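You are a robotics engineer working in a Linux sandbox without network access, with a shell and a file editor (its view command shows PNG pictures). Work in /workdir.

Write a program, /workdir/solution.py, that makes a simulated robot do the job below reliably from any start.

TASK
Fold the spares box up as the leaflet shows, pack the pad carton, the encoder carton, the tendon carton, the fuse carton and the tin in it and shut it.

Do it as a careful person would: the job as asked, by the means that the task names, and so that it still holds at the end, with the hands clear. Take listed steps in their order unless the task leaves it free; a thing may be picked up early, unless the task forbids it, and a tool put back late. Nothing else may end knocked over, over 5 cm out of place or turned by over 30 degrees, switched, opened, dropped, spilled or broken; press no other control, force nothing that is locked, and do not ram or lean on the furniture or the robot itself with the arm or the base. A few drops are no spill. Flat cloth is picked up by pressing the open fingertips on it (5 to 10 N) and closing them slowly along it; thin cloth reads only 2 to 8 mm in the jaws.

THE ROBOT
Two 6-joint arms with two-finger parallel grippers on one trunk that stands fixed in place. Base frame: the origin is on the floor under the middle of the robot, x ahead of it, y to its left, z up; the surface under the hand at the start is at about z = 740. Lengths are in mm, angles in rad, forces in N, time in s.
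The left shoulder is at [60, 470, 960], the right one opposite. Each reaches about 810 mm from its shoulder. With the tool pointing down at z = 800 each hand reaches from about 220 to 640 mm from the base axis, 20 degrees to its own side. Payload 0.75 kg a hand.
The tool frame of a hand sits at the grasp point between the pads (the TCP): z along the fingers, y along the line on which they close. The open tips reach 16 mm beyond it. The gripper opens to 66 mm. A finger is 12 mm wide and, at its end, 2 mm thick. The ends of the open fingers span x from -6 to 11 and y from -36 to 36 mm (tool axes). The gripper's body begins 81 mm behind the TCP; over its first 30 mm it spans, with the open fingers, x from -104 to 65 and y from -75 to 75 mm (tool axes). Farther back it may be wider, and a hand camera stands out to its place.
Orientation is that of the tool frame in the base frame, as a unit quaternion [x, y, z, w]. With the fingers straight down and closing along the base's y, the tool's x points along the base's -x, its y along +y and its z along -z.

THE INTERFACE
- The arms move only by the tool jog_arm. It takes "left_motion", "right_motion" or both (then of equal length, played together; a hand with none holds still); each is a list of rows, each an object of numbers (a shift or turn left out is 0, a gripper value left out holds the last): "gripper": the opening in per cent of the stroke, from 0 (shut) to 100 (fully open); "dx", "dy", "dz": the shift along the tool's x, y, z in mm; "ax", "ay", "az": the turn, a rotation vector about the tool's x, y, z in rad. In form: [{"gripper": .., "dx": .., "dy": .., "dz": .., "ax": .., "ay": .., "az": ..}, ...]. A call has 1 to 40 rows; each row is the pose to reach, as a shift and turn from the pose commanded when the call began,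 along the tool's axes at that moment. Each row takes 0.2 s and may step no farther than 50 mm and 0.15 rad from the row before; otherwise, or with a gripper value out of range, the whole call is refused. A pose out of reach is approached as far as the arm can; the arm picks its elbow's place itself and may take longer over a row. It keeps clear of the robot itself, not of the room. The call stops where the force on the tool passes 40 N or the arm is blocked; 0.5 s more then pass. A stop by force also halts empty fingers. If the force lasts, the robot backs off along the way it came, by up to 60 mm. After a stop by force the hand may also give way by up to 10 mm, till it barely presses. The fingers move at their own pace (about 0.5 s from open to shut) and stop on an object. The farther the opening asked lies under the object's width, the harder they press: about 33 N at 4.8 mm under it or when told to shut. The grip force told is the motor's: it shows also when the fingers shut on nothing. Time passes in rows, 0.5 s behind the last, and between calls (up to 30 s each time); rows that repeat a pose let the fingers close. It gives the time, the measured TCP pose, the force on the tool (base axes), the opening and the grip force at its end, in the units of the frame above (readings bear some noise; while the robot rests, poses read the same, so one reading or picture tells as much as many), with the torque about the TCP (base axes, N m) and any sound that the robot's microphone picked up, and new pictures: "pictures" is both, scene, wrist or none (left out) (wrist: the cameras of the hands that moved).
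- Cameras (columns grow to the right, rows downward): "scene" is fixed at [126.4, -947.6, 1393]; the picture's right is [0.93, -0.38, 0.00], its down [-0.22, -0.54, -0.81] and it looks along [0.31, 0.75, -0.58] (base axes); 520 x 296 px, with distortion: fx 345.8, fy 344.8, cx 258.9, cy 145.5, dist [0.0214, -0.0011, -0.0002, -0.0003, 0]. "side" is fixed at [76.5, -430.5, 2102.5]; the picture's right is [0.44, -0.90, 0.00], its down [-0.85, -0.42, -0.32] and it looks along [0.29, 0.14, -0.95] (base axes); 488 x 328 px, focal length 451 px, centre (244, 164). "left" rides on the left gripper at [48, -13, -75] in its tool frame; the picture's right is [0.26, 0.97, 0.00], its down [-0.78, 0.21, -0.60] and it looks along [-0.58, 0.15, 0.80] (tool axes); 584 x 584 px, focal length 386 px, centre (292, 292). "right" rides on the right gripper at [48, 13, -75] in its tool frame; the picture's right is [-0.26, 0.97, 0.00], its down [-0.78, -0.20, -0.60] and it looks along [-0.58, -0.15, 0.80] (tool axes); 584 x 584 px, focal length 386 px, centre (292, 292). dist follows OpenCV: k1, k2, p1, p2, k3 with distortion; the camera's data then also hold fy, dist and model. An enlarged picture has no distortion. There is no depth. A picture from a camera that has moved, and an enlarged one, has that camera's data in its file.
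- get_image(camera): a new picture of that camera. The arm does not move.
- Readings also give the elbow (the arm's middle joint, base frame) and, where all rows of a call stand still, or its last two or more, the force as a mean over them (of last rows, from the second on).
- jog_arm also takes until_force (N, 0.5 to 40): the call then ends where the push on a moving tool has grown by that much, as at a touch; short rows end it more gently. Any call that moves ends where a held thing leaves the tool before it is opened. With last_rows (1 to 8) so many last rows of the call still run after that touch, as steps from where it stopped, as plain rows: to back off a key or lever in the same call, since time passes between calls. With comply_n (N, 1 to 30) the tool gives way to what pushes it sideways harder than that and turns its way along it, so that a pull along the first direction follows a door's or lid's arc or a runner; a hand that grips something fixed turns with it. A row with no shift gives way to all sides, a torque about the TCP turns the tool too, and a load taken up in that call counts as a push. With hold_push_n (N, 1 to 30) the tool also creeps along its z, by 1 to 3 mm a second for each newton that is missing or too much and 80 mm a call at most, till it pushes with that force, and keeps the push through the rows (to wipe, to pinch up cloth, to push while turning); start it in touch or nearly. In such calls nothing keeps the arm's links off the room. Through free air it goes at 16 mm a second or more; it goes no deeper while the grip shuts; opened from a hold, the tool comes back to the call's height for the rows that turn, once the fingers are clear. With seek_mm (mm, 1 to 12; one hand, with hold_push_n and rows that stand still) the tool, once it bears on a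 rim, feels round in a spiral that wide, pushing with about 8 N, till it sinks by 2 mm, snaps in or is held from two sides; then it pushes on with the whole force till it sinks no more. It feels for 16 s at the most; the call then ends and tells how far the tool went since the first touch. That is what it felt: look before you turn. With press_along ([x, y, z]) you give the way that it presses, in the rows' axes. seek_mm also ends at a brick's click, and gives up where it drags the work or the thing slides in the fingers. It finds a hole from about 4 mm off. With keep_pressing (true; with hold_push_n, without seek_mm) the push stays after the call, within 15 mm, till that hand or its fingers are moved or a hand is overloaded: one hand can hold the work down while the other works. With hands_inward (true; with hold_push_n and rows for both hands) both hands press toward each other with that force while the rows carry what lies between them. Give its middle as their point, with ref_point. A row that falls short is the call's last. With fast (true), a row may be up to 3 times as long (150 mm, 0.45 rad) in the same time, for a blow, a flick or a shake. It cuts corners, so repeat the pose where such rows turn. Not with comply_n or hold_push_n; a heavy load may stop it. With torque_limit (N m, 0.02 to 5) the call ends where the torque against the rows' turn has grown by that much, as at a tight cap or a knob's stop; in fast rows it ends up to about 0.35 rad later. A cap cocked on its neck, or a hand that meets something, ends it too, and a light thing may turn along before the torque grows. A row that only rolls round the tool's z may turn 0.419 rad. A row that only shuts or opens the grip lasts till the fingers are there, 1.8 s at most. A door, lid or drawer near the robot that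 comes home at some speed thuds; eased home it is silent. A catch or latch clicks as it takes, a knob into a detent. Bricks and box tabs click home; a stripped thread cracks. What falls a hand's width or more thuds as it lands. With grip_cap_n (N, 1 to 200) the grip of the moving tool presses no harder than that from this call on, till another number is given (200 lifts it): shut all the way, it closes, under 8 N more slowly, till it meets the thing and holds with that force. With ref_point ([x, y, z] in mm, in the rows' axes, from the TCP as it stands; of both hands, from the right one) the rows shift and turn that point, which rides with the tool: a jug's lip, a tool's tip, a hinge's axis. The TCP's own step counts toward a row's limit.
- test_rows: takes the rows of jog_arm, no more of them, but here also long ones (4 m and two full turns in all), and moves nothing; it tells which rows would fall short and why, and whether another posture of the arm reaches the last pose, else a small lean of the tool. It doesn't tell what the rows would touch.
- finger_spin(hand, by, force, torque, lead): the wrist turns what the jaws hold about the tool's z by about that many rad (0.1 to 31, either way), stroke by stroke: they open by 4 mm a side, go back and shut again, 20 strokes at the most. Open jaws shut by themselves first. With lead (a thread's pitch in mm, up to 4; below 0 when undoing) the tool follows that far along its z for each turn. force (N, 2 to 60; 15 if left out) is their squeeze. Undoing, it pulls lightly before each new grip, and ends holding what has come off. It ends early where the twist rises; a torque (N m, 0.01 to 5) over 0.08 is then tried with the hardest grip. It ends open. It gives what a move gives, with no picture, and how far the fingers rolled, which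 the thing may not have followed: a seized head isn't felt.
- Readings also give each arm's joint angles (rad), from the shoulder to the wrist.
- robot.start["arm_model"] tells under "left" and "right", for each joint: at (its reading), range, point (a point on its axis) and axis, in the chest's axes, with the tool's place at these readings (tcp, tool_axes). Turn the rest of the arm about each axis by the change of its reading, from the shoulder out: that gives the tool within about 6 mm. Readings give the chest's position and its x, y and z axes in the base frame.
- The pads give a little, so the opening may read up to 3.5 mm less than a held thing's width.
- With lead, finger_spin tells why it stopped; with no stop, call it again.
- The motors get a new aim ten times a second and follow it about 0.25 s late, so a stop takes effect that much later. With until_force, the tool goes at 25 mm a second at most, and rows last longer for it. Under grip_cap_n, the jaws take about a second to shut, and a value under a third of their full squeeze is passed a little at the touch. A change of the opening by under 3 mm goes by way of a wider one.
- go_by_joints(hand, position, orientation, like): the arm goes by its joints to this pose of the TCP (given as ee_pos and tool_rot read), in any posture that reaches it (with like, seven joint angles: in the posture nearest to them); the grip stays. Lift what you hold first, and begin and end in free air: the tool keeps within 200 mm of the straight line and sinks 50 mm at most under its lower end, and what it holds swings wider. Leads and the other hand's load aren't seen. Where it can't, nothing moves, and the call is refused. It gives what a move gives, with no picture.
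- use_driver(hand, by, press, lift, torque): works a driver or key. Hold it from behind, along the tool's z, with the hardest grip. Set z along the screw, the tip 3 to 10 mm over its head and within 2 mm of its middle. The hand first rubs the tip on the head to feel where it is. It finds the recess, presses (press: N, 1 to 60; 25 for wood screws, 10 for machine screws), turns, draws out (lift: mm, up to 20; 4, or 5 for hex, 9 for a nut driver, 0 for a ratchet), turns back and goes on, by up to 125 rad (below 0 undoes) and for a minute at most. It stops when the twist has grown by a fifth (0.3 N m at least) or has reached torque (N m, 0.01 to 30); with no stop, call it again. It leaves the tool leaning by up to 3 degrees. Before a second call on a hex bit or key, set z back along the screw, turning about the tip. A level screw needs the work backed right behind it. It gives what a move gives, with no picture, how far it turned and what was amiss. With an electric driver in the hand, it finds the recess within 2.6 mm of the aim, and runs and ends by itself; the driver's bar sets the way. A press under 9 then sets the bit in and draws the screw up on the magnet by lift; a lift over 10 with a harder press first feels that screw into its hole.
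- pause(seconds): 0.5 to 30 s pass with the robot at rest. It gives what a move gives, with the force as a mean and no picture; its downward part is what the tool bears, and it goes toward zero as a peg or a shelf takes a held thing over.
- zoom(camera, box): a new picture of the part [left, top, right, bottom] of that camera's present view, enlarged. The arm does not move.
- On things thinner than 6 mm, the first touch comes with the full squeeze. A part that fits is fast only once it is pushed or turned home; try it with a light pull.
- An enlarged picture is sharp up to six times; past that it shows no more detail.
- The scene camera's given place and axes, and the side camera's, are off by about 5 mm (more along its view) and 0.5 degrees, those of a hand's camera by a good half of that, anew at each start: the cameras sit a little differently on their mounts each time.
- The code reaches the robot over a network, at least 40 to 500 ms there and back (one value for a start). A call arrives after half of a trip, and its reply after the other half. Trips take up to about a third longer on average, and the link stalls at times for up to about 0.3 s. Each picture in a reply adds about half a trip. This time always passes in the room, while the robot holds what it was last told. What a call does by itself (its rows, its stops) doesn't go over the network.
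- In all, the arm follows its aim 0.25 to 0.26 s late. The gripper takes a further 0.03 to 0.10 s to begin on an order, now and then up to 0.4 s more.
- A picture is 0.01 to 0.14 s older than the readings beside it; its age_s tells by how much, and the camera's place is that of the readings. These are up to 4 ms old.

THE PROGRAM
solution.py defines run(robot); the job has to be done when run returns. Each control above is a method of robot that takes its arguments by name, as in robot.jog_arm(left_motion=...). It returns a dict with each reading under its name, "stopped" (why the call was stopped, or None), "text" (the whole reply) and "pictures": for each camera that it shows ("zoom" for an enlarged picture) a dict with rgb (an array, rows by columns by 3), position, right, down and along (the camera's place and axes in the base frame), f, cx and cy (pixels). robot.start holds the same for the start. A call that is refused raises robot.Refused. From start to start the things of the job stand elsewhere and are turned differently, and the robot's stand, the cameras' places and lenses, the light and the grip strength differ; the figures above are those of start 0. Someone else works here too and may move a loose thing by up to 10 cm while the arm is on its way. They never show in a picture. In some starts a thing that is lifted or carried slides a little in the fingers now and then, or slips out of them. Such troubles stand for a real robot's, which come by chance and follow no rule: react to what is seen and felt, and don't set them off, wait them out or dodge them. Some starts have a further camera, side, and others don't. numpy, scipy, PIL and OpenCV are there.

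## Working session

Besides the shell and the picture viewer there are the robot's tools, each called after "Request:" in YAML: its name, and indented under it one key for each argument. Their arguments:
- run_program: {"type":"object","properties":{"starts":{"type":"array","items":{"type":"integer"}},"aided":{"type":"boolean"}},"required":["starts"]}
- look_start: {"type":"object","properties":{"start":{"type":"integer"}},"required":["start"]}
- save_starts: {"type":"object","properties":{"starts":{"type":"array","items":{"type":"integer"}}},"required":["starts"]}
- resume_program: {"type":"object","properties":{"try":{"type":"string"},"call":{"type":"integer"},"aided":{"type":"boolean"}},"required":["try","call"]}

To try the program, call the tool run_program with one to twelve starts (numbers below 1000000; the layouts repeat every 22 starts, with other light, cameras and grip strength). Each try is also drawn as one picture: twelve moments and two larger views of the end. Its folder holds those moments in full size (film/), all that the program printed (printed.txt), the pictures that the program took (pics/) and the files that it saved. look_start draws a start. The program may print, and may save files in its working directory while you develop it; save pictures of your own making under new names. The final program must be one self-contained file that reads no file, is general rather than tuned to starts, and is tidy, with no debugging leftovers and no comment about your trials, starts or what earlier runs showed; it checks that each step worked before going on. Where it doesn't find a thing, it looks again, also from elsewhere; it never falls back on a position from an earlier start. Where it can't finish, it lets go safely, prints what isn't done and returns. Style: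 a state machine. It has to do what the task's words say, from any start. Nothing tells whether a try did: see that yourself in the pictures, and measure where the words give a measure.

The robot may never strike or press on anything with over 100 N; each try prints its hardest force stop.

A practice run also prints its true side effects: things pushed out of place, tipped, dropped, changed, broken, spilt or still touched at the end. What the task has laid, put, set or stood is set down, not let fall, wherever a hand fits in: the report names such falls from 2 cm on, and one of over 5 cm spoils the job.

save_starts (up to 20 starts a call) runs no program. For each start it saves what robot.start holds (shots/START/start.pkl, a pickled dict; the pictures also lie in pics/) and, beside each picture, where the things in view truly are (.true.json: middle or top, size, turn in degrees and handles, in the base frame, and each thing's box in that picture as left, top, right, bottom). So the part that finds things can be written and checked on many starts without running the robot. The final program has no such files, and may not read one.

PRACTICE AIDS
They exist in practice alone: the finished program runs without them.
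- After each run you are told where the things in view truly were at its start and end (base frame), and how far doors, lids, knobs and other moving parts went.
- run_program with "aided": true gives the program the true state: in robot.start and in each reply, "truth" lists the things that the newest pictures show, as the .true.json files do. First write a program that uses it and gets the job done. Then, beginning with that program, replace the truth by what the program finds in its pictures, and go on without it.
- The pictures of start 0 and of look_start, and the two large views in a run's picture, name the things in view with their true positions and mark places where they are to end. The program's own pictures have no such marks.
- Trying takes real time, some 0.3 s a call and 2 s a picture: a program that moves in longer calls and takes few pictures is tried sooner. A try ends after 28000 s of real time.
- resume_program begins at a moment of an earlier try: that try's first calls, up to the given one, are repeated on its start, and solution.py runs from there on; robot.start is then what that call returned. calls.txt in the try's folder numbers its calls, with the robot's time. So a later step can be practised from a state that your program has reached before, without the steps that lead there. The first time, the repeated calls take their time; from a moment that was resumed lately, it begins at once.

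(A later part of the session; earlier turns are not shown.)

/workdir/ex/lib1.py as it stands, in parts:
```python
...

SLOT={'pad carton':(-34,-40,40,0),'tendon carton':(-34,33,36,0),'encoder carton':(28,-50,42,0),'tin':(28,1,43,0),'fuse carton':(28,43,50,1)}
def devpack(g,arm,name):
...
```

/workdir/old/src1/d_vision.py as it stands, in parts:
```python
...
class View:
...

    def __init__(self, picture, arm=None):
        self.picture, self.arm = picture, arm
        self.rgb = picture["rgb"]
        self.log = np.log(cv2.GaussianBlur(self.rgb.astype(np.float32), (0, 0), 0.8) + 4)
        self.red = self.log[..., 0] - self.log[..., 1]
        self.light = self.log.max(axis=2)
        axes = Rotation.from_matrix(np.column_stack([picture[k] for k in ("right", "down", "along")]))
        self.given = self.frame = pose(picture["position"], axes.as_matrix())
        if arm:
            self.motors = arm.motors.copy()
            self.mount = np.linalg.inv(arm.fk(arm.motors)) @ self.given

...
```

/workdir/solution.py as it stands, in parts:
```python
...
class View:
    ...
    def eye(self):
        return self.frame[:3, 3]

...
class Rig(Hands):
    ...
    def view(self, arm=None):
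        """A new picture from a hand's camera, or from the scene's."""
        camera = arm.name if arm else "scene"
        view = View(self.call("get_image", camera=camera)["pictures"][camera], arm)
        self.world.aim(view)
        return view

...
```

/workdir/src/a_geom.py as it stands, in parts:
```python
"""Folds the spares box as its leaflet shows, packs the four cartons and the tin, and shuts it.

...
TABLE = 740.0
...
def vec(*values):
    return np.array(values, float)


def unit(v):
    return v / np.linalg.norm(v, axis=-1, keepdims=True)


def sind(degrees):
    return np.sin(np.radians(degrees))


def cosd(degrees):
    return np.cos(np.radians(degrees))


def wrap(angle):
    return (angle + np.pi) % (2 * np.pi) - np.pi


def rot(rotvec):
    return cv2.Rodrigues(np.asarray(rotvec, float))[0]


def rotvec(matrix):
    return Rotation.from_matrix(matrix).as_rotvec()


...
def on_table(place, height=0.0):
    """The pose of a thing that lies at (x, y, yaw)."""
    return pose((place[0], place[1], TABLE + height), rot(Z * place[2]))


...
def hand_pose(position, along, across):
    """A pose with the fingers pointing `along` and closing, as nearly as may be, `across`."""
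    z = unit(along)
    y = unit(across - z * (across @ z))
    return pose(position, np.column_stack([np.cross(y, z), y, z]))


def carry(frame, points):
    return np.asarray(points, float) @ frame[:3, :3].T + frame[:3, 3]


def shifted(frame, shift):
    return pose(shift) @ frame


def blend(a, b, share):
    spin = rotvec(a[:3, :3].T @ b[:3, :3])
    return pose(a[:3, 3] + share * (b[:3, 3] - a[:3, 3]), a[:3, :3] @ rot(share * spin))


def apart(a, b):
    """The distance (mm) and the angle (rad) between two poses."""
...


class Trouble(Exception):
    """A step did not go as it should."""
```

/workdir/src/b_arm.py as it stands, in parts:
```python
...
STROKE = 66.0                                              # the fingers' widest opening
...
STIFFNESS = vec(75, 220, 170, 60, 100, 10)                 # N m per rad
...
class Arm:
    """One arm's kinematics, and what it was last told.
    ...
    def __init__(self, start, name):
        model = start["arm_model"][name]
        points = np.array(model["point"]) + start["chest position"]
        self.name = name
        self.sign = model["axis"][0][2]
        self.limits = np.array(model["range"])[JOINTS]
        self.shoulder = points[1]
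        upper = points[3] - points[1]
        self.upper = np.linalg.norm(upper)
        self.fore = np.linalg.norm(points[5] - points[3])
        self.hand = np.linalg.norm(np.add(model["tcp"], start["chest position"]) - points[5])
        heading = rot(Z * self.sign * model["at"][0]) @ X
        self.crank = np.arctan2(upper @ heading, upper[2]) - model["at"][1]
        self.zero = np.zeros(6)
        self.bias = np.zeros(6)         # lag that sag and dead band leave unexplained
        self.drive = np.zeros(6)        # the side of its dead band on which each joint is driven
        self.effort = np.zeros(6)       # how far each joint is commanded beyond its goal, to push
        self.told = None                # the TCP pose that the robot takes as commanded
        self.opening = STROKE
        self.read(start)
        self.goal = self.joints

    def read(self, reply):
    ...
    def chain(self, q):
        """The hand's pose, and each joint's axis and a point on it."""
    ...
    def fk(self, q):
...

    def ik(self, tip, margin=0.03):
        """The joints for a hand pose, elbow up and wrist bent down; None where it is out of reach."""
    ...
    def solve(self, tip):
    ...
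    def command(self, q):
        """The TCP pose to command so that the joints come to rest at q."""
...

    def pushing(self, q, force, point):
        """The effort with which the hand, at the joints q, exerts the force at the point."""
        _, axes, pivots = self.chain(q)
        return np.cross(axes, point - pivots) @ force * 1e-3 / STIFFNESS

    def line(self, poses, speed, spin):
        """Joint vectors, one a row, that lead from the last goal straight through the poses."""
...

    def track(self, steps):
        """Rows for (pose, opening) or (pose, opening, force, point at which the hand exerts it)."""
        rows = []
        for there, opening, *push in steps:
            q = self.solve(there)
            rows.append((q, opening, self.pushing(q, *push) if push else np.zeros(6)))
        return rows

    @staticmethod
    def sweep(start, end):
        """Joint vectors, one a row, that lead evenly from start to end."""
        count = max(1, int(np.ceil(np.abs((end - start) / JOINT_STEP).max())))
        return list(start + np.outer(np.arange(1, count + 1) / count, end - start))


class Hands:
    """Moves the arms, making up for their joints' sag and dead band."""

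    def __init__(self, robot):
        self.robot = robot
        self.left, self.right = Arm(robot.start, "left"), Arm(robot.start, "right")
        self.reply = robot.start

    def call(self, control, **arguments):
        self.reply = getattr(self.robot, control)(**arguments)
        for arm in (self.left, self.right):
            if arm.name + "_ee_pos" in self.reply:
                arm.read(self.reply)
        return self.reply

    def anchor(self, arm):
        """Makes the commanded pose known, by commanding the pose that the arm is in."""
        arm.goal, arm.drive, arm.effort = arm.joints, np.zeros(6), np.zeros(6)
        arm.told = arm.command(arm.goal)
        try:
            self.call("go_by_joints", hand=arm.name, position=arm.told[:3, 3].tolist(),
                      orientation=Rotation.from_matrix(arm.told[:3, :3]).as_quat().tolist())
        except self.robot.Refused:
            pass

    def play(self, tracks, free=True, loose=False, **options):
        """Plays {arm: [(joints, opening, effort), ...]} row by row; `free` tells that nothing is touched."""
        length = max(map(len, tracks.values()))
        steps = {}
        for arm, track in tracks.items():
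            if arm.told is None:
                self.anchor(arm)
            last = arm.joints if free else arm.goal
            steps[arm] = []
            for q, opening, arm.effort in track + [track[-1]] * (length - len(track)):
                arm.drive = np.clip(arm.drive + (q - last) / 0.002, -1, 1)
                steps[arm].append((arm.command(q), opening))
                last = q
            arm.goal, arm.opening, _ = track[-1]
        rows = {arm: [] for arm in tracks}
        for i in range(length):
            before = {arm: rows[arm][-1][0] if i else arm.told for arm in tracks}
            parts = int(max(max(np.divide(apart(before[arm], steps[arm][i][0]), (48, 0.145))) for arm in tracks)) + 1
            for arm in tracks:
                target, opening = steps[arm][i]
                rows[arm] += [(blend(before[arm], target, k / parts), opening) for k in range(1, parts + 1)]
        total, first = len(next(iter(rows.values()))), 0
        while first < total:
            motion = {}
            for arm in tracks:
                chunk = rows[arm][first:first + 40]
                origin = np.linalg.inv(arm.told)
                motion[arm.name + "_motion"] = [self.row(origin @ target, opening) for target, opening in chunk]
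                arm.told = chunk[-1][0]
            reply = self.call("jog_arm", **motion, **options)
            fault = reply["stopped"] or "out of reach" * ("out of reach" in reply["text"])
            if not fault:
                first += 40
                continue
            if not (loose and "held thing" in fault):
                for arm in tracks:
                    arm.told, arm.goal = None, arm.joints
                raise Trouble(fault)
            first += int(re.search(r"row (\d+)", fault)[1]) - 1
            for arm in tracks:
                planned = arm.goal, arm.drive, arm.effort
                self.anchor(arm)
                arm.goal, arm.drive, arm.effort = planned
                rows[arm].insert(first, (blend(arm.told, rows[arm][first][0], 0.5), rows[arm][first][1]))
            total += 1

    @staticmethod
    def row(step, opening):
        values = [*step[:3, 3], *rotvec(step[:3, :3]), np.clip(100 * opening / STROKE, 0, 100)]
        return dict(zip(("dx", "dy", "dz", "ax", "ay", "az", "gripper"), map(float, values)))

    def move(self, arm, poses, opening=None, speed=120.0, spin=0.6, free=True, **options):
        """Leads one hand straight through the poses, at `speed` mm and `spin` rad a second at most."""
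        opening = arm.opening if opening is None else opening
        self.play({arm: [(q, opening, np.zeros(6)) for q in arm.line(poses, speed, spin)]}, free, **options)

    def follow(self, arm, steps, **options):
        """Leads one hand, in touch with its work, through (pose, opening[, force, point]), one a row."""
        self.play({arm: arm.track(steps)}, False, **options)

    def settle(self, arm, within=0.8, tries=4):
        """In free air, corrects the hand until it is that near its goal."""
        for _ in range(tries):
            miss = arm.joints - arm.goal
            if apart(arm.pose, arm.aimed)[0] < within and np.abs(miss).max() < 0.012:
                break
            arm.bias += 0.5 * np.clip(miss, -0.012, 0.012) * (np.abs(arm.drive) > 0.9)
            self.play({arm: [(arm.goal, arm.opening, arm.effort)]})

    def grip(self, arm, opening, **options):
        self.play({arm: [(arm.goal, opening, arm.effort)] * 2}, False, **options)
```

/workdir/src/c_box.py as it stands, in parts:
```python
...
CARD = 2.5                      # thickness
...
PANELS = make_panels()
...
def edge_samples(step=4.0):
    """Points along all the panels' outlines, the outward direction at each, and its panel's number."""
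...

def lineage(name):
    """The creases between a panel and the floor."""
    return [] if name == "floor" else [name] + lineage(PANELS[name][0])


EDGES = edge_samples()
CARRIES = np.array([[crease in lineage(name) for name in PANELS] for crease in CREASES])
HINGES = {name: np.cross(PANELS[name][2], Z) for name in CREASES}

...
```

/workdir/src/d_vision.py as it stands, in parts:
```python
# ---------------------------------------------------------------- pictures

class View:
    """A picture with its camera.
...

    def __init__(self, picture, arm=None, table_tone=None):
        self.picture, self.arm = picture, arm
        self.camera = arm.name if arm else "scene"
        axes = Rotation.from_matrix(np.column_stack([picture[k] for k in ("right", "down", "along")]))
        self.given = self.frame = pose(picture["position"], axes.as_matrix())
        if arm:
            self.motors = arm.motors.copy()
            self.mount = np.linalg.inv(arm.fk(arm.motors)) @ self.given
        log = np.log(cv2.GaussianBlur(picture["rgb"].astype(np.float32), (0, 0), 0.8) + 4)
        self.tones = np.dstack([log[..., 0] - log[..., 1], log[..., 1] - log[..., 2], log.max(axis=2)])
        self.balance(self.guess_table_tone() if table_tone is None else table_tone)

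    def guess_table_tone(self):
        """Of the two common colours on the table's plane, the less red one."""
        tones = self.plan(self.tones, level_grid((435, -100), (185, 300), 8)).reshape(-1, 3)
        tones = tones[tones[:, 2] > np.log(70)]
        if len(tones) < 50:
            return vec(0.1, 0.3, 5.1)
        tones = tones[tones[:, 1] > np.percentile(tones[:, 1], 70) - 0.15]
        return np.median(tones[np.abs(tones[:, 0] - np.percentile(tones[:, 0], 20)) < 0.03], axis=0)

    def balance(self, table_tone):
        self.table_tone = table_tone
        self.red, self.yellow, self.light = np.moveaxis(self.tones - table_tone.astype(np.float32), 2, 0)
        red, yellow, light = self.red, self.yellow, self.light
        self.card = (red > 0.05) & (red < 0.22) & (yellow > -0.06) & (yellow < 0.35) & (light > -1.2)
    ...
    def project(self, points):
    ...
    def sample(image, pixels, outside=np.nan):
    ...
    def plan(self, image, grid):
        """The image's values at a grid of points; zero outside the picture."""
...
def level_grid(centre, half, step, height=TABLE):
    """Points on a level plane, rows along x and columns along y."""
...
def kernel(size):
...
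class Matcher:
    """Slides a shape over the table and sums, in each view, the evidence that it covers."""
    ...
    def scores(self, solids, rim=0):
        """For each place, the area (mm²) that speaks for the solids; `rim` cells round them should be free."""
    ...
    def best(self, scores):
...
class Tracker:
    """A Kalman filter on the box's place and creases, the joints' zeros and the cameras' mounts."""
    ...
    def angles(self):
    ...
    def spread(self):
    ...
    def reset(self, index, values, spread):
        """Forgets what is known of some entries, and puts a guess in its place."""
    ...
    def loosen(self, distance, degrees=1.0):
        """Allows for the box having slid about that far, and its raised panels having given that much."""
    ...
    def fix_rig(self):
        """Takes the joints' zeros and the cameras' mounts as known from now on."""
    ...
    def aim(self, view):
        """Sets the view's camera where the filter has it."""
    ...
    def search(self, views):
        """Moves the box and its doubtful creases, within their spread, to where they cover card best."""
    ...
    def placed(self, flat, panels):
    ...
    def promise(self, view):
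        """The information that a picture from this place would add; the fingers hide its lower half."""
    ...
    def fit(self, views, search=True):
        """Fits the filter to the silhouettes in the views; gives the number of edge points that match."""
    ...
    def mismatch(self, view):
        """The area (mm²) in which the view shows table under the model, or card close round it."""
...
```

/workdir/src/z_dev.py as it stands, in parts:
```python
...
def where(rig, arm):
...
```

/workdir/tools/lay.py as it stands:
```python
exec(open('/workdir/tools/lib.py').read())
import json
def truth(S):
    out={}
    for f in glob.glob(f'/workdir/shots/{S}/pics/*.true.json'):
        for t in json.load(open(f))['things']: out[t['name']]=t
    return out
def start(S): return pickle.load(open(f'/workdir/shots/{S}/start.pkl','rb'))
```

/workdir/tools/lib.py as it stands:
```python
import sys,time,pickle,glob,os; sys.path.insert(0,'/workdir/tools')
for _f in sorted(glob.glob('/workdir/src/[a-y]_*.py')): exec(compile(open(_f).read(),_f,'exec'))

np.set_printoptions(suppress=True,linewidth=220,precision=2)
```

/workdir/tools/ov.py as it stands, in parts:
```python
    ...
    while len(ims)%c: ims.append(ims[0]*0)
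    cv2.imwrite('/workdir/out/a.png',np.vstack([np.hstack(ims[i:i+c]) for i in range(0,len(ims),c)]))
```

```bash
cd /workdir; cat > src/e_table.py <<'E'
# ---------------------------------------------------------------- the table and the things to pack

class Item:
    """A thing to pack. Its frame lies under its middle, with x along its length."""

    def __init__(self, name, size, slot, colour):
        self.name, self.size, self.slot, self.colour = name, vec(*size), vec(*slot), colour
        self.round = name == "tin"
        self.radius = size[0] / 2 if self.round else np.hypot(*size[:2]) / 2
        self.place = None               # (x, y, yaw), once it is found
        self.base = 0.0                 # the height of what it lies on
        self.packed = False
        if self.round:
            outline = [(cosd(a) / 2, sind(a) / 2) for a in range(0, 360, 30)]
        else:
            outline = list(itertools.product((-0.5, 0, 0.5), repeat=2))
        self.top = np.array([(x, y, 1.0) for x, y in outline]) * self.size

    def points(self, place=None):
        """Points of its top and bottom."""
        place = self.place if place is None else place
        return carry(on_table(place, self.base), np.vstack([self.top, self.top * (1, 1, 0)]))

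    def find(self, views, centre, reach, step, allowed=None):
        """Looks for it within reach of the centre; gives its place and how well that matches (1 at best)."""
        evidence = [(view, self.colour(view) * 1.0 - (view.bare | view.card)) for view in views]
        matcher = Matcher(evidence, centre, self.radius + 45, reach, step)
        barred = 0 if allowed is None else np.where(allowed(matcher.places), 0, 1e9)
        trials = []
        for yaw in (0,) if self.round else np.arange(0, np.pi, step / 50):
            solid = self.points((*centre, yaw))[:len(self.top) if self.round else None]
            score, place = matcher.best(matcher.scores([solid], rim=int(np.ceil(5 / step))) - barred)
            trials.append((score, *place, yaw))
        place = vec(*max(trials)[1:])
        top = carry(on_table(place, self.base), self.top * (0.8, 0.8, 1))
        return place, max(np.mean(view.sample(self.colour(view) * 1.0, view.project(top), 0)) for view in views)


def make_items():
    """Each with its length, width and height, its place (x, y, yaw) in the box, and its colour."""
    return [
        Item("pad carton", (62, 40, 19), (-33, -40, np.pi / 2), lambda v: (v.red > 0.35) & (v.yellow < 0.4)),
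        Item("encoder carton", (48, 42, 20), (28, -50, np.pi / 2), lambda v: (v.red < -0.2) & (v.yellow < -0.33)),
        Item("tendon carton", (55, 36, 18), (-33, 33, np.pi / 2),
             lambda v: (v.red < -0.2) & (v.yellow > -0.2) & (v.yellow < 0.35)),
        Item("fuse carton", (50, 28, 18), (28, 43, 0), lambda v: (v.yellow > 0.4) & (v.red > 0.03)),
        Item("tin", (43, 43, 18), (28, 1, 0), lambda v: v.white),
    ]


class Table:
    """A map of the table top, gathered from pictures."""

    STEP = 5
    GRID = level_grid((475, -100), (325, 550), STEP)

    def __init__(self):
        self.seen_bare, self.seen_white, self.covered = np.zeros((3, *self.GRID.shape[:2]), np.uint8)

    def note(self, view, box):
        for seen, mask in ((self.seen_bare, view.bare), (self.seen_white, view.white)):
            seen |= cv2.morphologyEx((view.plan(mask, self.GRID) > 0.7).astype(np.uint8), cv2.MORPH_OPEN, kernel(3))
        self.covered = self.footprint([box])
        _, parts = cv2.connectedComponents(self.seen_bare | cv2.dilate(self.covered, kernel(7)))
        self.bare = (self.seen_bare > 0) & (parts == np.median(parts[self.covered > 0]))
        x, y = self.GRID[..., 0], self.GRID[..., 1]
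        self.front = np.percentile(np.where(self.bare, x, 400).min(axis=0)[np.abs(y[0] + 150) < 300], 10)
        self.end = np.percentile(np.where(self.bare, y, 0).max(axis=1)[np.abs(x[:, 0] - 430) < 170], 80)
        sheet = cv2.morphologyEx(self.seen_white & ~self.bare & (x > 560) & (y < self.end), cv2.MORPH_CLOSE, kernel(3))
        _, parts, sizes, _ = cv2.connectedComponentsWithStats(sheet)
        self.foot = np.where((sheet > 0) & (sizes[parts, cv2.CC_STAT_AREA] > 150), x, 900).min(axis=0)

    def cells(self, points):
        """The rows and columns of the map that points lie in."""
        index = np.rint((np.asarray(points)[..., :2] - self.GRID[0, 0, :2]) / self.STEP).astype(int)
        return tuple(np.moveaxis(np.clip(index, 0, np.subtract(self.GRID.shape[:2], 1)), -1, 0))

    def paint(self, solids):
        mask = np.zeros(self.GRID.shape[:2], np.uint8)
        for points in solids:
            cv2.fillConvexPoly(mask, cv2.convexHull(np.column_stack(self.cells(points)[::-1]).astype(np.int32)), 1)
        return mask

    def footprint(self, boxes):
        """The cells that the flat blank covers in any of these poses."""
        return self.paint([carry(box, panel[3]) for box in boxes for panel in PANELS.values()])

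    def holds(self, points, margin=0.0):
        """Whether points lie over the table, in front of the leaflet."""
        x, y = points[..., 0], points[..., 1]
        return (x > self.front + margin) & (y < self.end - margin) & (x < self.foot[self.cells(points)[1]] - margin)

    def leaflet(self):
        """Points on the leaflet, which leans away from the robot."""
        feet = np.column_stack([self.foot, self.GRID[0, :, 1], np.full(len(self.foot), TABLE)])[::4]
        return np.vstack([feet[feet[:, 0] < 790] + (0.4 * z, 0, z) for z in range(0, 270, 22)])

    def room(self, taken):
        """Each cell's distance from the taken cells and from what is not known as table."""
        known = cv2.morphologyEx(self.bare | self.covered, cv2.MORPH_CLOSE, kernel(15))
        return distance_transform_edt((known > taken) & self.holds(self.GRID)) * self.STEP
E
python3 - <<'E'
import re
p='/workdir/src/d_vision.py'; s=open(p).read()
s=s.replace('''        self.balance(self.guess_table_tone() if table_tone is None else table_tone)

    def guess_table_tone(self):
        """Of the two common colours on the table's plane, the less red one."""
        tones = self.plan(self.tones, level_grid((435, -100), (185, 300), 8)).reshape(-1, 3)
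        tones = tones[tones[:, 2] > np.log(70)]
        if len(tones) < 50:
            return vec(0.1, 0.3, 5.1)
        tones = tones[tones[:, 1] > np.percentile(tones[:, 1], 70) - 0.15]
        return np.median(tones[np.abs(tones[:, 0] - np.percentile(tones[:, 0], 20)) < 0.03], axis=0)

    def balance(self, table_tone):
        self.table_tone = table_tone
        self.red, self.yellow, self.light = np.moveaxis(self.tones - table_tone.astype(np.float32), 2, 0)
''','''
    def tones_at(self, grid, wanted=True):
        """The colours at the wanted points of a grid, as far as they are in view and well lit."""
        tones = self.plan(self.tones, grid)
        return tones[wanted & (tones[..., 2] > np.log(70))]

    def balance(self, samples):
        """Takes the table's colour from samples that are, for a good part, of the table."""
        samples = samples[samples[:, 1] > np.percentile(samples[:, 1], 70) - 0.15]
        tone = np.median(samples[np.abs(samples[:, 0] - np.percentile(samples[:, 0], 20)) < 0.03], axis=0)
        self.red, self.yellow, self.light = np.moveaxis(self.tones - tone, 2, 0)
''').replace("def __init__(self, picture, arm=None, table_tone=None):","def __init__(self, picture, arm=None):")
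open(p,'w').write(s)
E
cat > tools/t_find.py <<'E'
exec(open('/workdir/tools/lay.py').read())
ims=[]
for S in list(range(24))+[44,45]:
    st=start(S); T=truth(S); t=T['spares box']; tb=vec(*t['centre'][:2],wrap(np.radians(t['yaw']+180)))
    L,R=Arm(st,'left'),Arm(st,'right'); v=View(st['pictures']['scene']); v.balance(v.tones_at(level_grid((435, -100), (185, 300), 8)))
    k=Tracker(); k.reset(k.PLACE,(400,-150,0),(110,130,1.2)); k.aim(v); k.search([v])
    k.reset(k.PLACE,k.place,(10,10,0.05)); m=k.fit([v],search=False); tab=Table(); tab.note(v,k.box)
    vs=[v]; s=''
    for a in (R,L):
        u=View(st['pictures'][a.name],a); sm=u.tones_at(tab.GRID,cv2.erode(tab.bare*np.uint8(1),kernel(5))>0); s+=f' n={len(sm)}'
        if len(sm)<100: continue
        u.balance(sm); m=k.fit([u],search=False); s+=f' mis={k.mismatch(u)}'; vs.append(u)
    for u in vs: k.aim(u); tab.note(u,k.box)
    t0=time.time(); e=[]
    for it in make_items():
        p,q=it.find(vs,(480,50),330,4,lambda P:tab.holds(P,10)); tt=T[it.name]; e.append('%s %.0f %.0f° %.1f'%(it.name[:3],np.linalg.norm(p[:2]-tt['centre'][:2]),0 if it.round else (np.degrees(p[2])-tt['yaw']+90)%180-90,q))
    print(S,tab.front,tab.end,tab.foot.min(),s,'|',' | '.join(e),'%.1f'%(time.time()-t0))
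    if S<22:
        im=np.zeros(tab.GRID.shape,np.uint8); im[...,1]=np.clip(tab.room(0)*5,0,255); im[...,2]=tab.bare*120; im[tab.cells(tab.leaflet()[tab.leaflet()[:,2]==TABLE])]=255
        im=np.ascontiguousarray(im[::-1,::-1]); cv2.putText(im,str(S),(3,14),0,0.5,(255,255,255),1); ims.append(im)
ims+=[ims[0]*0]*2
cv2.imwrite('out/a.png',np.vstack([np.hstack(ims[i:i+4]) for i in range(0,24,4)]))
E
python3 tools/t_find.py
```

```text
0 200.0 190.0 635.0  n=3574 mis=0 n=2961 mis=0 | pad 6 -2° 1.0 | enc 8 10° 0.9 | ten 9 2° 1.0 | fus 6 2° 1.0 | tin 16 0° 0.7 0.4
1 245.0 355.0 685.0  n=3728 mis=54 n=2603 mis=0 | pad 4 -1° 1.0 | enc 14 4° 0.7 | ten 2 0° 0.6 | fus 3 4° 0.7 | tin 11 0° 0.6 0.4
2 195.0 350.0 575.0  n=1602 mis=54 n=2971 mis=0 | pad 6 -1° 0.8 | enc 11 -3° 1.0 | ten 7 3° 0.8 | fus 6 -6° 0.6 | tin 4 0° 0.9 0.3
3 240.0 355.0 680.0  n=4654 mis=0 n=2185 mis=0 | pad 13 4° 0.8 | enc 12 50° 0.7 | ten 15 9° 0.6 | fus 11 -0° 0.7 | tin 17 0° 0.5 0.3
4 245.0 405.0 650.0  n=4486 mis=0 n=1702 mis=0 | pad 5 2° 0.9 | enc 18 22° 0.4 | ten 5 -4° 0.8 | fus 8 -3° 0.7 | tin 224 0° 0.7 0.3
5 244.0 250.0 655.0  n=934 mis=72 n=159 mis=0 | pad 11 -1° 0.5 | enc 3 -89° 0.7 | ten 4 -2° 1.0 | fus 6 6° 0.6 | tin 12 0° 0.7 0.3
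6 175.0 260.0 585.0  n=3837 mis=144 n=2028 mis=0 | pad 8 1° 1.0 | enc 8 8° 0.8 | ten 6 -5° 0.8 | fus 3 -2° 0.8 | tin 8 0° 0.7 0.3
7 185.0 420.0 650.0  n=1011 mis=0 n=3290 mis=0 | pad 12 -6° 1.0 | enc 9 5° 0.9 | ten 5 1° 0.8 | fus 14 -3° 1.0 | tin 675 0° 1.0 0.3
8 245.0 205.0 660.0  n=3612 mis=0 n=2655 mis=0 | pad 9 -2° 1.0 | enc 4 0° 0.9 | ten 4 -4° 0.9 | fus 8 0° 0.7 | tin 3 0° 0.6 0.3
9 235.0 395.0 620.0  n=2154 mis=0 n=2814 mis=0 | pad 1 -1° 1.0 | enc 4 -1° 0.5 | ten 6 21° 0.7 | fus 4 0° 0.9 | tin 6 0° 0.5 0.2
10 200.0 205.0 575.0  n=1448 mis=90 n=2143 mis=0 | pad 7 4° 1.0 | enc 6 -2° 0.9 | ten 4 -6° 1.0 | fus 2 -2° 1.0 | tin 7 0° 0.8 0.3
11 245.0 250.0 660.0  n=3466 mis=0 n=1811 mis=0 | pad 2 -4° 0.9 | enc 6 83° 0.7 | ten 1 -2° 1.0 | fus 1 2° 0.9 | tin 11 0° 0.5 0.4
12 205.0 200.0 635.0  n=2271 mis=0 n=0 | pad 4 3° 0.9 | enc 7 3° 0.7 | ten 9 4° 0.7 | fus 3 0° 0.8 | tin 5 0° 1.0 0.3
13 185.0 250.0 585.0  n=2948 mis=0 n=2081 mis=0 | pad 1 1° 1.0 | enc 6 2° 0.7 | ten 6 4° 0.9 | fus 3 8° 1.0 | tin 239 0° 0.9 0.4
14 215.0 305.0 585.0  n=2638 mis=72 n=2514 mis=0 | pad 7 -4° 1.0 | enc 8 -1° 1.0 | ten 9 -1° 1.0 | fus 6 5° 1.0 | tin 16 0° 0.7 0.4
15 190.0 245.0 665.0  n=2490 mis=0 n=3298 mis=0 | pad 4 -2° 1.0 | enc 6 -3° 1.0 | ten 1 2° 1.0 | fus 5 6° 0.9 | tin 12 0° 0.6 0.4
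16 255.0 345.0 640.0  n=2690 mis=0 n=2306 mis=0 | pad 8 -6° 0.7 | enc 13 0° 1.0 | ten 13 0° 0.9 | fus 20 -10° 0.7 | tin 14 0° 0.5 0.4
17 245.0 395.0 655.0  n=3529 mis=0 n=2306 mis=0 | pad 1 3° 0.8 | enc 3 1° 0.8 | ten 5 -17° 0.6 | fus 4 7° 0.7 | tin 6 0° 0.7 0.2
18 250.0 265.0 645.0  n=1617 mis=0 n=0 | pad 2 1° 1.0 | enc 3 5° 0.6 | ten 6 -2° 0.7 | fus 6 -1° 0.9 | tin 326 0° 0.8 0.2
19 200.0 305.0 660.0  n=4527 mis=0 n=3449 mis=0 | pad 4 -7° 0.9 | enc 1 -0° 1.0 | ten 2 -3° 1.0 | fus 5 -8° 0.8 | tin 4 0° 0.7 0.2
20 200.0 240.0 625.0  n=1342 mis=0 n=3359 mis=0 | pad 12 -4° 1.0 | enc 7 3° 1.0 | ten 12 1° 1.0 | fus 9 3° 0.7 | tin 13 0° 0.8 0.2
21 195.0 305.0 600.0  n=2385 mis=0 n=1063 mis=0 | pad 4 -8° 0.9 | enc 7 17° 0.7 | ten 4 -2° 1.0 | fus 5 -3° 0.7 | tin 6 0° 0.6 0.2
22 200.0 200.0 650.0  n=3189 mis=0 n=2696 mis=0 | pad 4 3° 1.0 | enc 9 -15° 0.9 | ten 6 2° 0.9 | fus 3 2° 0.7 | tin 12 0° 0.7 0.2
23 240.0 350.0 675.0  n=2716 mis=108 n=3787 mis=0 | pad 10 -1° 0.9 | enc 4 -2° 0.6 | ten 4 5° 0.8 | fus 9 -1° 0.7 | tin 2 0° 0.7 0.3
44 200.0 200.0 640.0  n=3295 mis=0 n=2997 mis=0 | pad 2 -2° 1.0 | enc 5 -1° 0.9 | ten 2 2° 1.0 | fus 3 2° 1.0 | tin 5 0° 0.9 0.3
45 250.0 350.0 685.0  n=3808 mis=0 n=3596 mis=0 | pad 5 -1° 1.0 | enc 5 4° 0.6 | ten 7 5° 0.8 | fus 3 -1° 0.7 | tin 11 0° 0.6 0.2
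```

View /workdir/out/a.png

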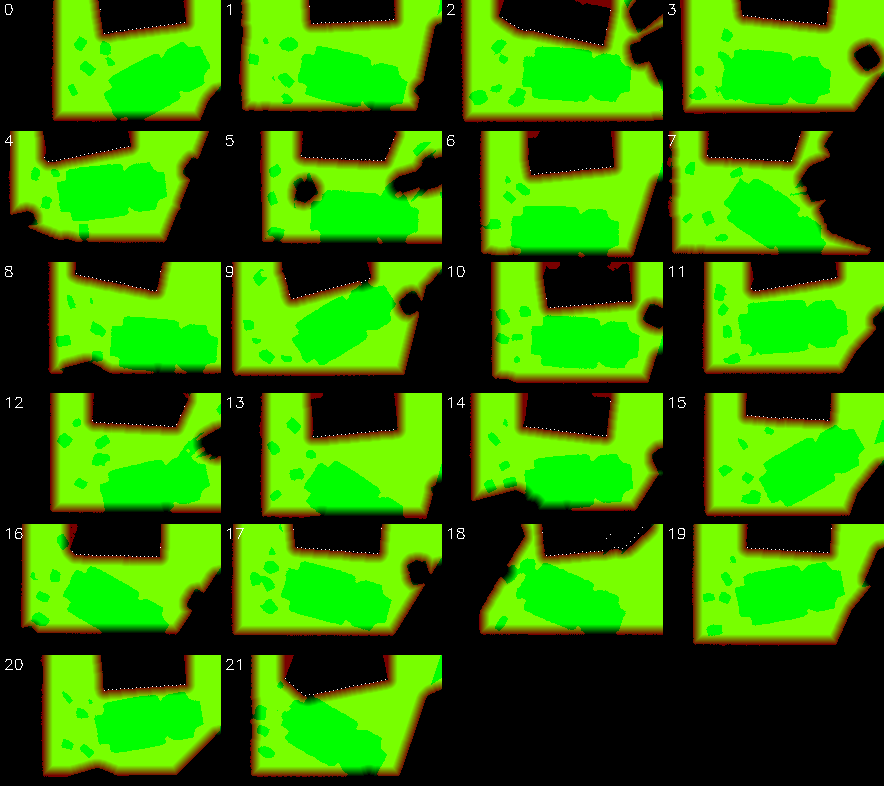

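```bash
cd /workdir; python3 - <<'E'
p='/workdir/src/b_arm.py'; s=open(p).read()
i=s.index('class Hands:')
s=s[:i]+'''class Hands:
    """Moves the arms, making up for their joints' sag and dead band."""

    def __init__(self, robot):
        self.robot = robot
        self.left, self.right = Arm(robot.start, "left"), Arm(robot.start, "right")
        self.clicks = 0

    def call(self, control, **arguments):
        try:
            reply = getattr(self.robot, control)(**arguments)
        except self.robot.Refused as refusal:
            raise Trouble(f"{control} was refused: {refusal}") from None
        for arm in (self.left, self.right):
            if arm.name + "_ee_pos" in reply:
                arm.read(reply)
        self.clicks += sum(line.count("click") for line in reply["text"].splitlines() if line.startswith("heard"))
        return reply

    def anchor(self, arm):
        """Makes the commanded pose known, by commanding the pose that the arm is in."""
        arm.goal, arm.drive, arm.effort = arm.joints, np.zeros(6), np.zeros(6)
        arm.told = arm.command(arm.goal)
        try:
            if self.call("go_by_joints", hand=arm.name, position=arm.told[:3, 3].tolist(),
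                         orientation=Rotation.from_matrix(arm.told[:3, :3]).as_quat().tolist())["stopped"]:
                arm.told = arm.tcp
        except Trouble:
            arm.told = arm.tcp

    def play(self, arm, track, free=True, **options):
        """Plays (joints, opening, effort), one a row; `free` tells that the hand touches nothing."""
        if arm.told is None:
            self.anchor(arm)
        pending, last = [], arm.joints if free else arm.goal
        for q, opening, arm.effort in track:
            arm.drive = np.clip(arm.drive + (q - last) / 0.002, -1, 1)
            pending.append((arm.command(q), opening))
            last = q
        arm.goal, arm.opening, _ = track[-1]
        while pending:
            rows, here = [], arm.told
            for there, opening in pending:
                parts = int(np.divide(apart(here, there), (48, 0.145)).max()) + 1
                rows += [(blend(here, there, k / parts), opening) for k in range(1, parts + 1)]
                here = there
            origin, arm.told, pending = np.linalg.inv(arm.told), rows[:40][-1][0], rows[40:]
            motion = [self.row(origin @ there, opening) for there, opening in rows[:40]]
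            reply = self.call("jog_arm", **{arm.name + "_motion": motion}, **options)
            fault = reply["stopped"] or "out of reach" * ("out of reach" in reply["text"])
            if "held thing" in fault and arm.load is None:          # card slides between the fingers as it folds
                row = re.search(r"row (\\d+)", fault)
                pending = rows[(int(row[1]) if row else len(motion)) - 1:]
                planned = arm.goal, arm.drive, arm.effort
                self.anchor(arm)
                arm.goal, arm.drive, arm.effort = planned
            elif fault:
                arm.told, arm.goal = None, arm.joints
                raise Trouble(fault)

    @staticmethod
    def row(step, opening):
        values = [*step[:3, 3], *rotvec(step[:3, :3]), np.clip(100 * opening / STROKE, 0, 100)]
        return dict(zip(("dx", "dy", "dz", "ax", "ay", "az", "gripper"), map(float, values)))

    def move(self, arm, poses, opening=None, speed=120.0, spin=0.6, free=True, **options):
        """Leads a hand straight through the poses, at `speed` mm and `spin` rad a second at most."""
        opening = arm.opening if opening is None else opening
        self.play(arm, [(q, opening, np.zeros(6)) for q in arm.line(poses, speed, spin)], free, **options)

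    def follow(self, arm, steps, **options):
        """Leads a hand, in touch with its work, through (pose, opening[, force[, point]]), one a row."""
        track = []
        for there, opening, *push in steps:
            q = arm.solve(there)
            track.append((q, opening, arm.pushing(q, *push) if push else np.zeros(6)))
        self.play(arm, track, False, **options)

    def settle(self, arm, within=1.5):
        """In free air, corrects the hand until it is that near its goal."""
        for _ in range(3):
            miss = arm.joints - arm.goal
            if apart(arm.pose, arm.aimed)[0] < within and np.abs(miss).max() < 0.012:
                break
            arm.bias += 0.5 * np.clip(miss, -0.012, 0.012) * (np.abs(arm.drive) > 0.9)
            self.play(arm, [(arm.goal, arm.opening, arm.effort)])

    def grip(self, arm, opening, **options):
        self.play(arm, [(arm.goal, opening, arm.effort)] * 2, False, **options)

    def lift(self, arm, height, **options):
        self.move(arm, [shifted(arm.aimed, Z * height)], **options)
'''
i=s.index('    def track(self, steps):'); j=s.index('    @staticmethod\n    def sweep')
s=s[:i]+s[j:]
s=s.replace('''    def pushing(self, q, force, point):
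        """The effort with which the hand, at the joints q, exerts the force at the point."""
        _, axes, pivots = self.chain(q)
        return np.cross(axes, point - pivots) @ force * 1e-3 / STIFFNESS
''','''    def pushing(self, q, force, point=None):
        """The effort with which the hand, at the joints q, exerts the force at the point or its tips."""
        tip, axes, pivots = self.chain(q)
        return np.cross(axes, (tip[:3, 3] if point is None else point) - pivots) @ force * 1e-3 / STIFFNESS

    def strain(self, poses):
        """How awkward it is to pass through these poses; infinite if it can't be done."""
        joints = []
        for tip in poses:
            joints.append(self.ik(tip, margin=0.1))
            if joints[-1] is None or np.abs(joints[-1] - joints[-2:][0]).max() > 2:
                return np.inf
        q = np.array(joints)
        span = np.abs(self.upper + self.fore * np.exp(1j * (q[:, 2] - self.crank)))
        return np.max((np.maximum(span - 520, 0) / 35) ** 2 + (np.maximum(330 - span, 0) / 50) ** 2
                      + (np.maximum(0.5 - q[:, 4], 0) / 0.2) ** 2 + (q[:, 5] / 2.4) ** 6)
''')
s=s.replace("        self.opening = STROKE\n","        self.opening = STROKE\n        self.load = None                # points of the thing that it carries, in the hand's frame\n")
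open(p,'w').write(s)

p='/workdir/src/c_box.py'; s=open(p).read()
s=s.replace('''def lineage(name):''','''def surface_samples(step=18):
    """Points spread over all the panels, and each one's panel's number."""
    points, panels = list(EDGES[0][::2]), list(EDGES[2][::2])
    for number, (_, _, _, outline) in enumerate(PANELS.values()):
        low, high = outline.min(axis=0) + step, outline.max(axis=0) - step / 2
        for x, y in itertools.product(np.arange(low[0], high[0], step), np.arange(low[1], high[1], step)):
            points.append((x, y, CARD / 2))
            panels.append(number)
    return np.array(points), np.array(panels)


def lineage(name):''').replace("EDGES = edge_samples()\n","EDGES = edge_samples()\nSURFACE = surface_samples()\n")
open(p,'w').write(s)
E
cat > src/f_rig.py <<'E'
# ---------------------------------------------------------------- hands and eyes together

BODY = np.array([[(-30, -75, -135), (30, 75, -97)], [(-108, -25, -140), (0, 25, -97)],
                 [(20, -35, -130), (70, 35, -80)], [(-40, -40, -260), (40, 40, -135)]], float)
DETOURS = sorted(itertools.product((0, 0.25, 0.5), (0, 0.05, 0.1, 0.2, 0.35)), key=lambda d: d[0] + d[1])
WANTED = np.r_[[1, 1, 0.005], [0.025] * 14, [0.001] * 12, [0.5, 0.5, 0.5, 0.001, 0.001, 0.001] * 3]
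MISMATCH = 1500.0               # mm² of a picture that may disagree with the box's model


def hand_blocks(opening, load=None):
    """Opposite corners of blocks that bound a hand, in its own frame: the body's first, then the rest."""
    blocks = list(BODY)
    for near, far in ((0, 8), (8, 20), (20, 34), (34, 52), (52, 97)):
        half, thickness = min(6 + 0.18 * (near + far), 33), min(2 + 0.225 * (near + far), 30)
        blocks += [[(-half, y, -far), (half, y + thickness, -near)] for y in (opening / 2, -opening / 2 - thickness)]
    return np.array(blocks + ([] if load is None else [[load.min(axis=0), load.max(axis=0)]]))


def block_points(blocks, count):
    """A lattice of points in each block, `count` along each edge."""
    shares = np.array(list(itertools.product(np.linspace(0, 1, count), repeat=3)))
    return (blocks[:, :1] + shares * np.diff(blocks, axis=1)).reshape(-1, 3)


def gap(hand, blocks, obstacles):
    """The distance between a hand's blocks and the nearest of the obstacles' points, up to 60."""
    local = (obstacles - hand[:3, 3]) @ hand[:3, :3]
    local = local[np.all((local > blocks[:, 0].min(axis=0) - 60) & (local < blocks[:, 1].max(axis=0) + 60), axis=1)]
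    outside = np.maximum(blocks[:, 0] - local[:, None], local[:, None] - blocks[:, 1])
    return (np.linalg.norm(np.maximum(outside, 0), axis=2) + np.minimum(outside.max(axis=2), 0)).min(initial=60)


def clearance(hand, blocks, obstacles):
    """The same, with the table as a further obstacle."""
    return min(gap(hand, blocks, obstacles), carry(hand, block_points(blocks, 2))[:, 2].min() - TABLE)


def cramp(room, wanted=15):
    """The cost of having less room than wanted."""
    return (max(wanted - room, 0) / 5) ** 2


class Rig(Hands):
    """The hands with their cameras, and what these have told of the table and the things on it."""

    def __init__(self, robot):
        super().__init__(robot)
        self.tracker, self.table, self.items = Tracker(), Table(), make_items()
        self.random = np.random.default_rng(0)
        self.table_tones = {name: np.zeros((0, 3)) for name in ("left", "right", "scene")}
        self.cameras = {arm.name: View(robot.start["pictures"][arm.name], arm) for arm in (self.left, self.right)}

    def other(self, arm):
        return self.left if arm is self.right else self.right

    def angle(self, crease):
        return self.tracker.angles[crease]

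    # ---- travel

    def obstacles(self, arm, but=None):
        """Points of all that stands up from the table, and of the other hand."""
        other = self.other(arm)
        points = np.vstack([self.tracker.placed(*SURFACE), self.table.leaflet(),
                            carry(other.pose, block_points(hand_blocks(other.width), 4))]
                           + [item.points() for item in self.items if item.place is not None and item is not but])
        return points[points[:, 2] > TABLE + 7]

    def fly(self, arm, there, opening=None, margin=18.0):
        """Sweeps by the joints to a pose, on the least detour that keeps clear of everything."""
        opening = arm.opening if opening is None else opening
        start, end = arm.goal, arm.solve(there)
        blocks, obstacles = hand_blocks(max(opening, arm.width), arm.load), self.obstacles(arm)
        routes = []
        for swing, rise in DETOURS:
            detour = vec(-swing, -rise, 0, 0, 0, 0)
            corners = [start, start + detour, end + detour, end] if detour.any() else [start, end]
            path = [q for a, b in zip(corners, corners[1:]) for q in arm.sweep(a, b)]
            hands = [arm.fk(start)] + [arm.fk(a + (b - a) * k) for a, b in zip([start] + path, path) for k in (0.5, 1)]
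            room = np.array([clearance(hand, blocks, obstacles) for hand in hands])
            way = np.cumsum([0] + [np.dot(apart(a, b), (1, 60)) for a, b in zip(hands, hands[1:])])
            wanted = np.minimum(margin, np.minimum(room[0] + 0.15 * way, room[-1] + 0.15 * (way[-1] - way)) - 2)
            if np.all(np.array(path) - arm.zero > arm.limits[:, 0]):
                routes.append(((room - wanted).min(), path))
                if routes[-1][0] >= 0:
                    break
        spare, path = max(routes, key=lambda route: route[0])
        if spare < 3 - margin:
            raise Trouble(f"the {arm.name} hand has no free way")
        self.play(arm, [(q, opening, np.zeros(6)) for q in path])

    def rest(self, arm, **options):
        """Takes a hand to where it waits, high up on its own side."""
        there = hand_pose((330, 400 * np.sign(arm.shoulder[1]), 960), -Z, Y)
        if apart(there, arm.aimed)[0] > 20:
            self.fly(arm, there, **options)

    def make_way(self, arm):
        self.rest(self.other(arm))

    # ---- looking

    def view(self, arm=None, picture=None):
        """A new picture from a hand's camera or the scene's; the first ones teach the table's colour."""
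        camera = arm.name if arm else "scene"
        view = View(picture or self.call("get_image", camera=camera)["pictures"][camera], arm)
        self.tracker.aim(view)
        if len(self.table_tones[camera]) < 3000:
            samples = view.tones_at(Table.GRID, cv2.erode(self.table.bare * np.uint8(1), kernel(5)) > 0) if arm else []
            if len(samples) < 100:
                samples = view.tones_at(level_grid((435, -100), (185, 300), 6))
            self.table_tones[camera] = np.vstack([self.table_tones[camera], samples])
        if not len(self.table_tones[camera]):
            raise Trouble(f"the {camera} camera shows no table")
        view.balance(self.table_tones[camera])
        return view

    def fit(self, views, search=True):
        """Corrects the tracker by the views; tells whether they then agree with it."""
        self.tracker.fit(views, search)
        for arm in (self.left, self.right):
            zero = self.tracker.x[Tracker.ZERO[arm.name]].copy()
            arm.goal, arm.zero = arm.goal + zero - arm.zero, zero
        return all(self.tracker.mismatch(view) < MISMATCH for view in views if view.arm)

    def look(self, arm):
        """Corrects the tracker by a picture from where the hand is."""
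        view, before = self.view(arm), copy.deepcopy(self.tracker.__dict__)
        if not self.fit([view]):
            self.tracker.__dict__ = before
            raise Trouble("the box does not look as it should")
        return view

    def viewpoints(self, arm, targets, count, distances=(180, 320)):
        """Joint vectors, well clear of everything, from which the hand's camera looks at some of the targets."""
        blocks, obstacles, found = hand_blocks(STROKE), self.obstacles(arm), []
        for _ in range(6000):
            along = unit(vec(*self.random.uniform(-0.9, 0.9, 2), -1))
            hand = hand_pose((0, 0, 0), along, rot(Z * self.random.uniform(-np.pi, np.pi)) @ Y)
            camera = hand @ self.cameras[arm.name].mount
            sight = camera[:3, :3] @ unit(vec(0, -0.25, 1))
            hand[:3, 3] = self.random.choice(targets) - sight * self.random.uniform(*distances) - camera[:3, 3]
            q = arm.ik(hand, margin=0.2) if sight[2] < -0.55 and carry(hand, block_points(BODY, 2))[:, 0].min() > 170 else None
            if q is not None and abs(q[3]) < 1.2 and abs(q[5]) < 2.5 and clearance(hand, blocks, obstacles) > 45:
                found.append(q)
                if len(found) == count:
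                    break
        return sorted(found, key=lambda q: len(arm.sweep(arm.goal, q)))

    def vantage(self, arm, candidates, toll):
        """Goes to that candidate from which a picture tells most, less a toll for each row of the way."""
        model, known, costs = copy.copy(self.cameras[arm.name]), np.linalg.inv(self.tracker.cov), []
        for q in candidates:
            model.motors = q - arm.zero
            left = np.linalg.inv(known + self.tracker.promise(model))[:len(WANTED), :len(WANTED)]
            costs.append(np.linalg.slogdet(np.eye(len(WANTED)) + left / np.outer(WANTED, WANTED))[1]
                         + toll * len(arm.sweep(arm.goal, q)))
        if not costs:
            raise Trouble(f"the {arm.name} hand finds no place to look from")
        q = candidates.pop(np.argmin(costs))
        if q is not arm.goal:
            self.fly(arm, arm.fk(q), margin=25)

    def doubtful(self):
        """Points of the panels whose creases are least known."""
        doubt = self.tracker.spread[Tracker.ANGLES]
        flat, _, panels = EDGES
        chosen = CARRIES[doubt > 0.5 * doubt.max()].any(axis=0)[panels]
        return self.tracker.placed(flat[chosen], panels[chosen])

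    def inspect(self, arm):
        """Looks at the box from such places that its place and its creases become known."""
        for _ in range(3):
            self.vantage(arm, [arm.goal] + self.viewpoints(arm, self.doubtful(), 90)[:24], 0.2)
            self.look(arm)
            if np.all(self.tracker.spread[Tracker.BOX] < 2.2 * WANTED[Tracker.BOX]):
                break

    def approach(self, arm, hover, opening):
        """Goes to hover(), a pose that depends on where the box is, and looks from there."""
        for _ in range(3):
            there = hover()
            self.fly(arm, there, opening)
            self.tracker.loosen(3)
            self.look(arm)
            if apart(there, hover())[0] < 8:
                return
        raise Trouble("the box keeps moving")

    def calibrate(self):
        """Finds the flat blank, and by it the joints' zeros and the cameras' mounts; gives the views."""
        views = [self.view(picture=self.robot.start["pictures"]["scene"])] if self.left.told is None else []
        for arm in (self.right, self.left):
            self.rest(arm, margin=60)
        views.append(self.view())
        tracker = self.tracker
        tracker.__init__()
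        tracker.reset(tracker.PLACE, (400, -150, 0), (110, 130, 1.2))
        tracker.search(views)
        tracker.reset(tracker.PLACE, tracker.place, (10, 10, 0.05))
        self.fit(views, search=False)
        self.table.__init__()
        for view in views:
            self.table.note(view, tracker.box)
        for arm in (self.right, self.left):
            candidates = self.viewpoints(arm, tracker.placed(*SURFACE), 60, (200, 330))
            for _ in range(6):
                self.vantage(arm, candidates, 0.05)
                views.append(self.view(arm))
                self.fit(views[-1:], search=False)
            self.rest(arm)
        self.table.__init__()
        for view in views:
            tracker.aim(view)
            self.table.note(view, tracker.box)
        if sum(tracker.mismatch(view) > MISMATCH for view in views if view.arm) > 1:
            raise Trouble("the pictures of the blank disagree")
        tracker.fix_rig()
        return views

    def survey(self):
        """Finds the box anew, wherever it has got to, from the scene's camera and both hands'."""
        tracker = self.tracker
        for doubt in (1, 2, 3):
            before = copy.deepcopy(tracker.__dict__)
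            tracker.loosen(25 * doubt, 6 * doubt)
            views = [self.view()]
            tracker.search(views)
            for arm in (self.right, self.left):
                self.make_way(arm)
                self.vantage(arm, self.viewpoints(arm, tracker.placed(*SURFACE), 30, (300, 400)), 0.05)
                views.append(self.view(arm))
            if self.fit(views) or doubt == 3:
                return
            tracker.__dict__ = before
E
```

```text
(no output)
```

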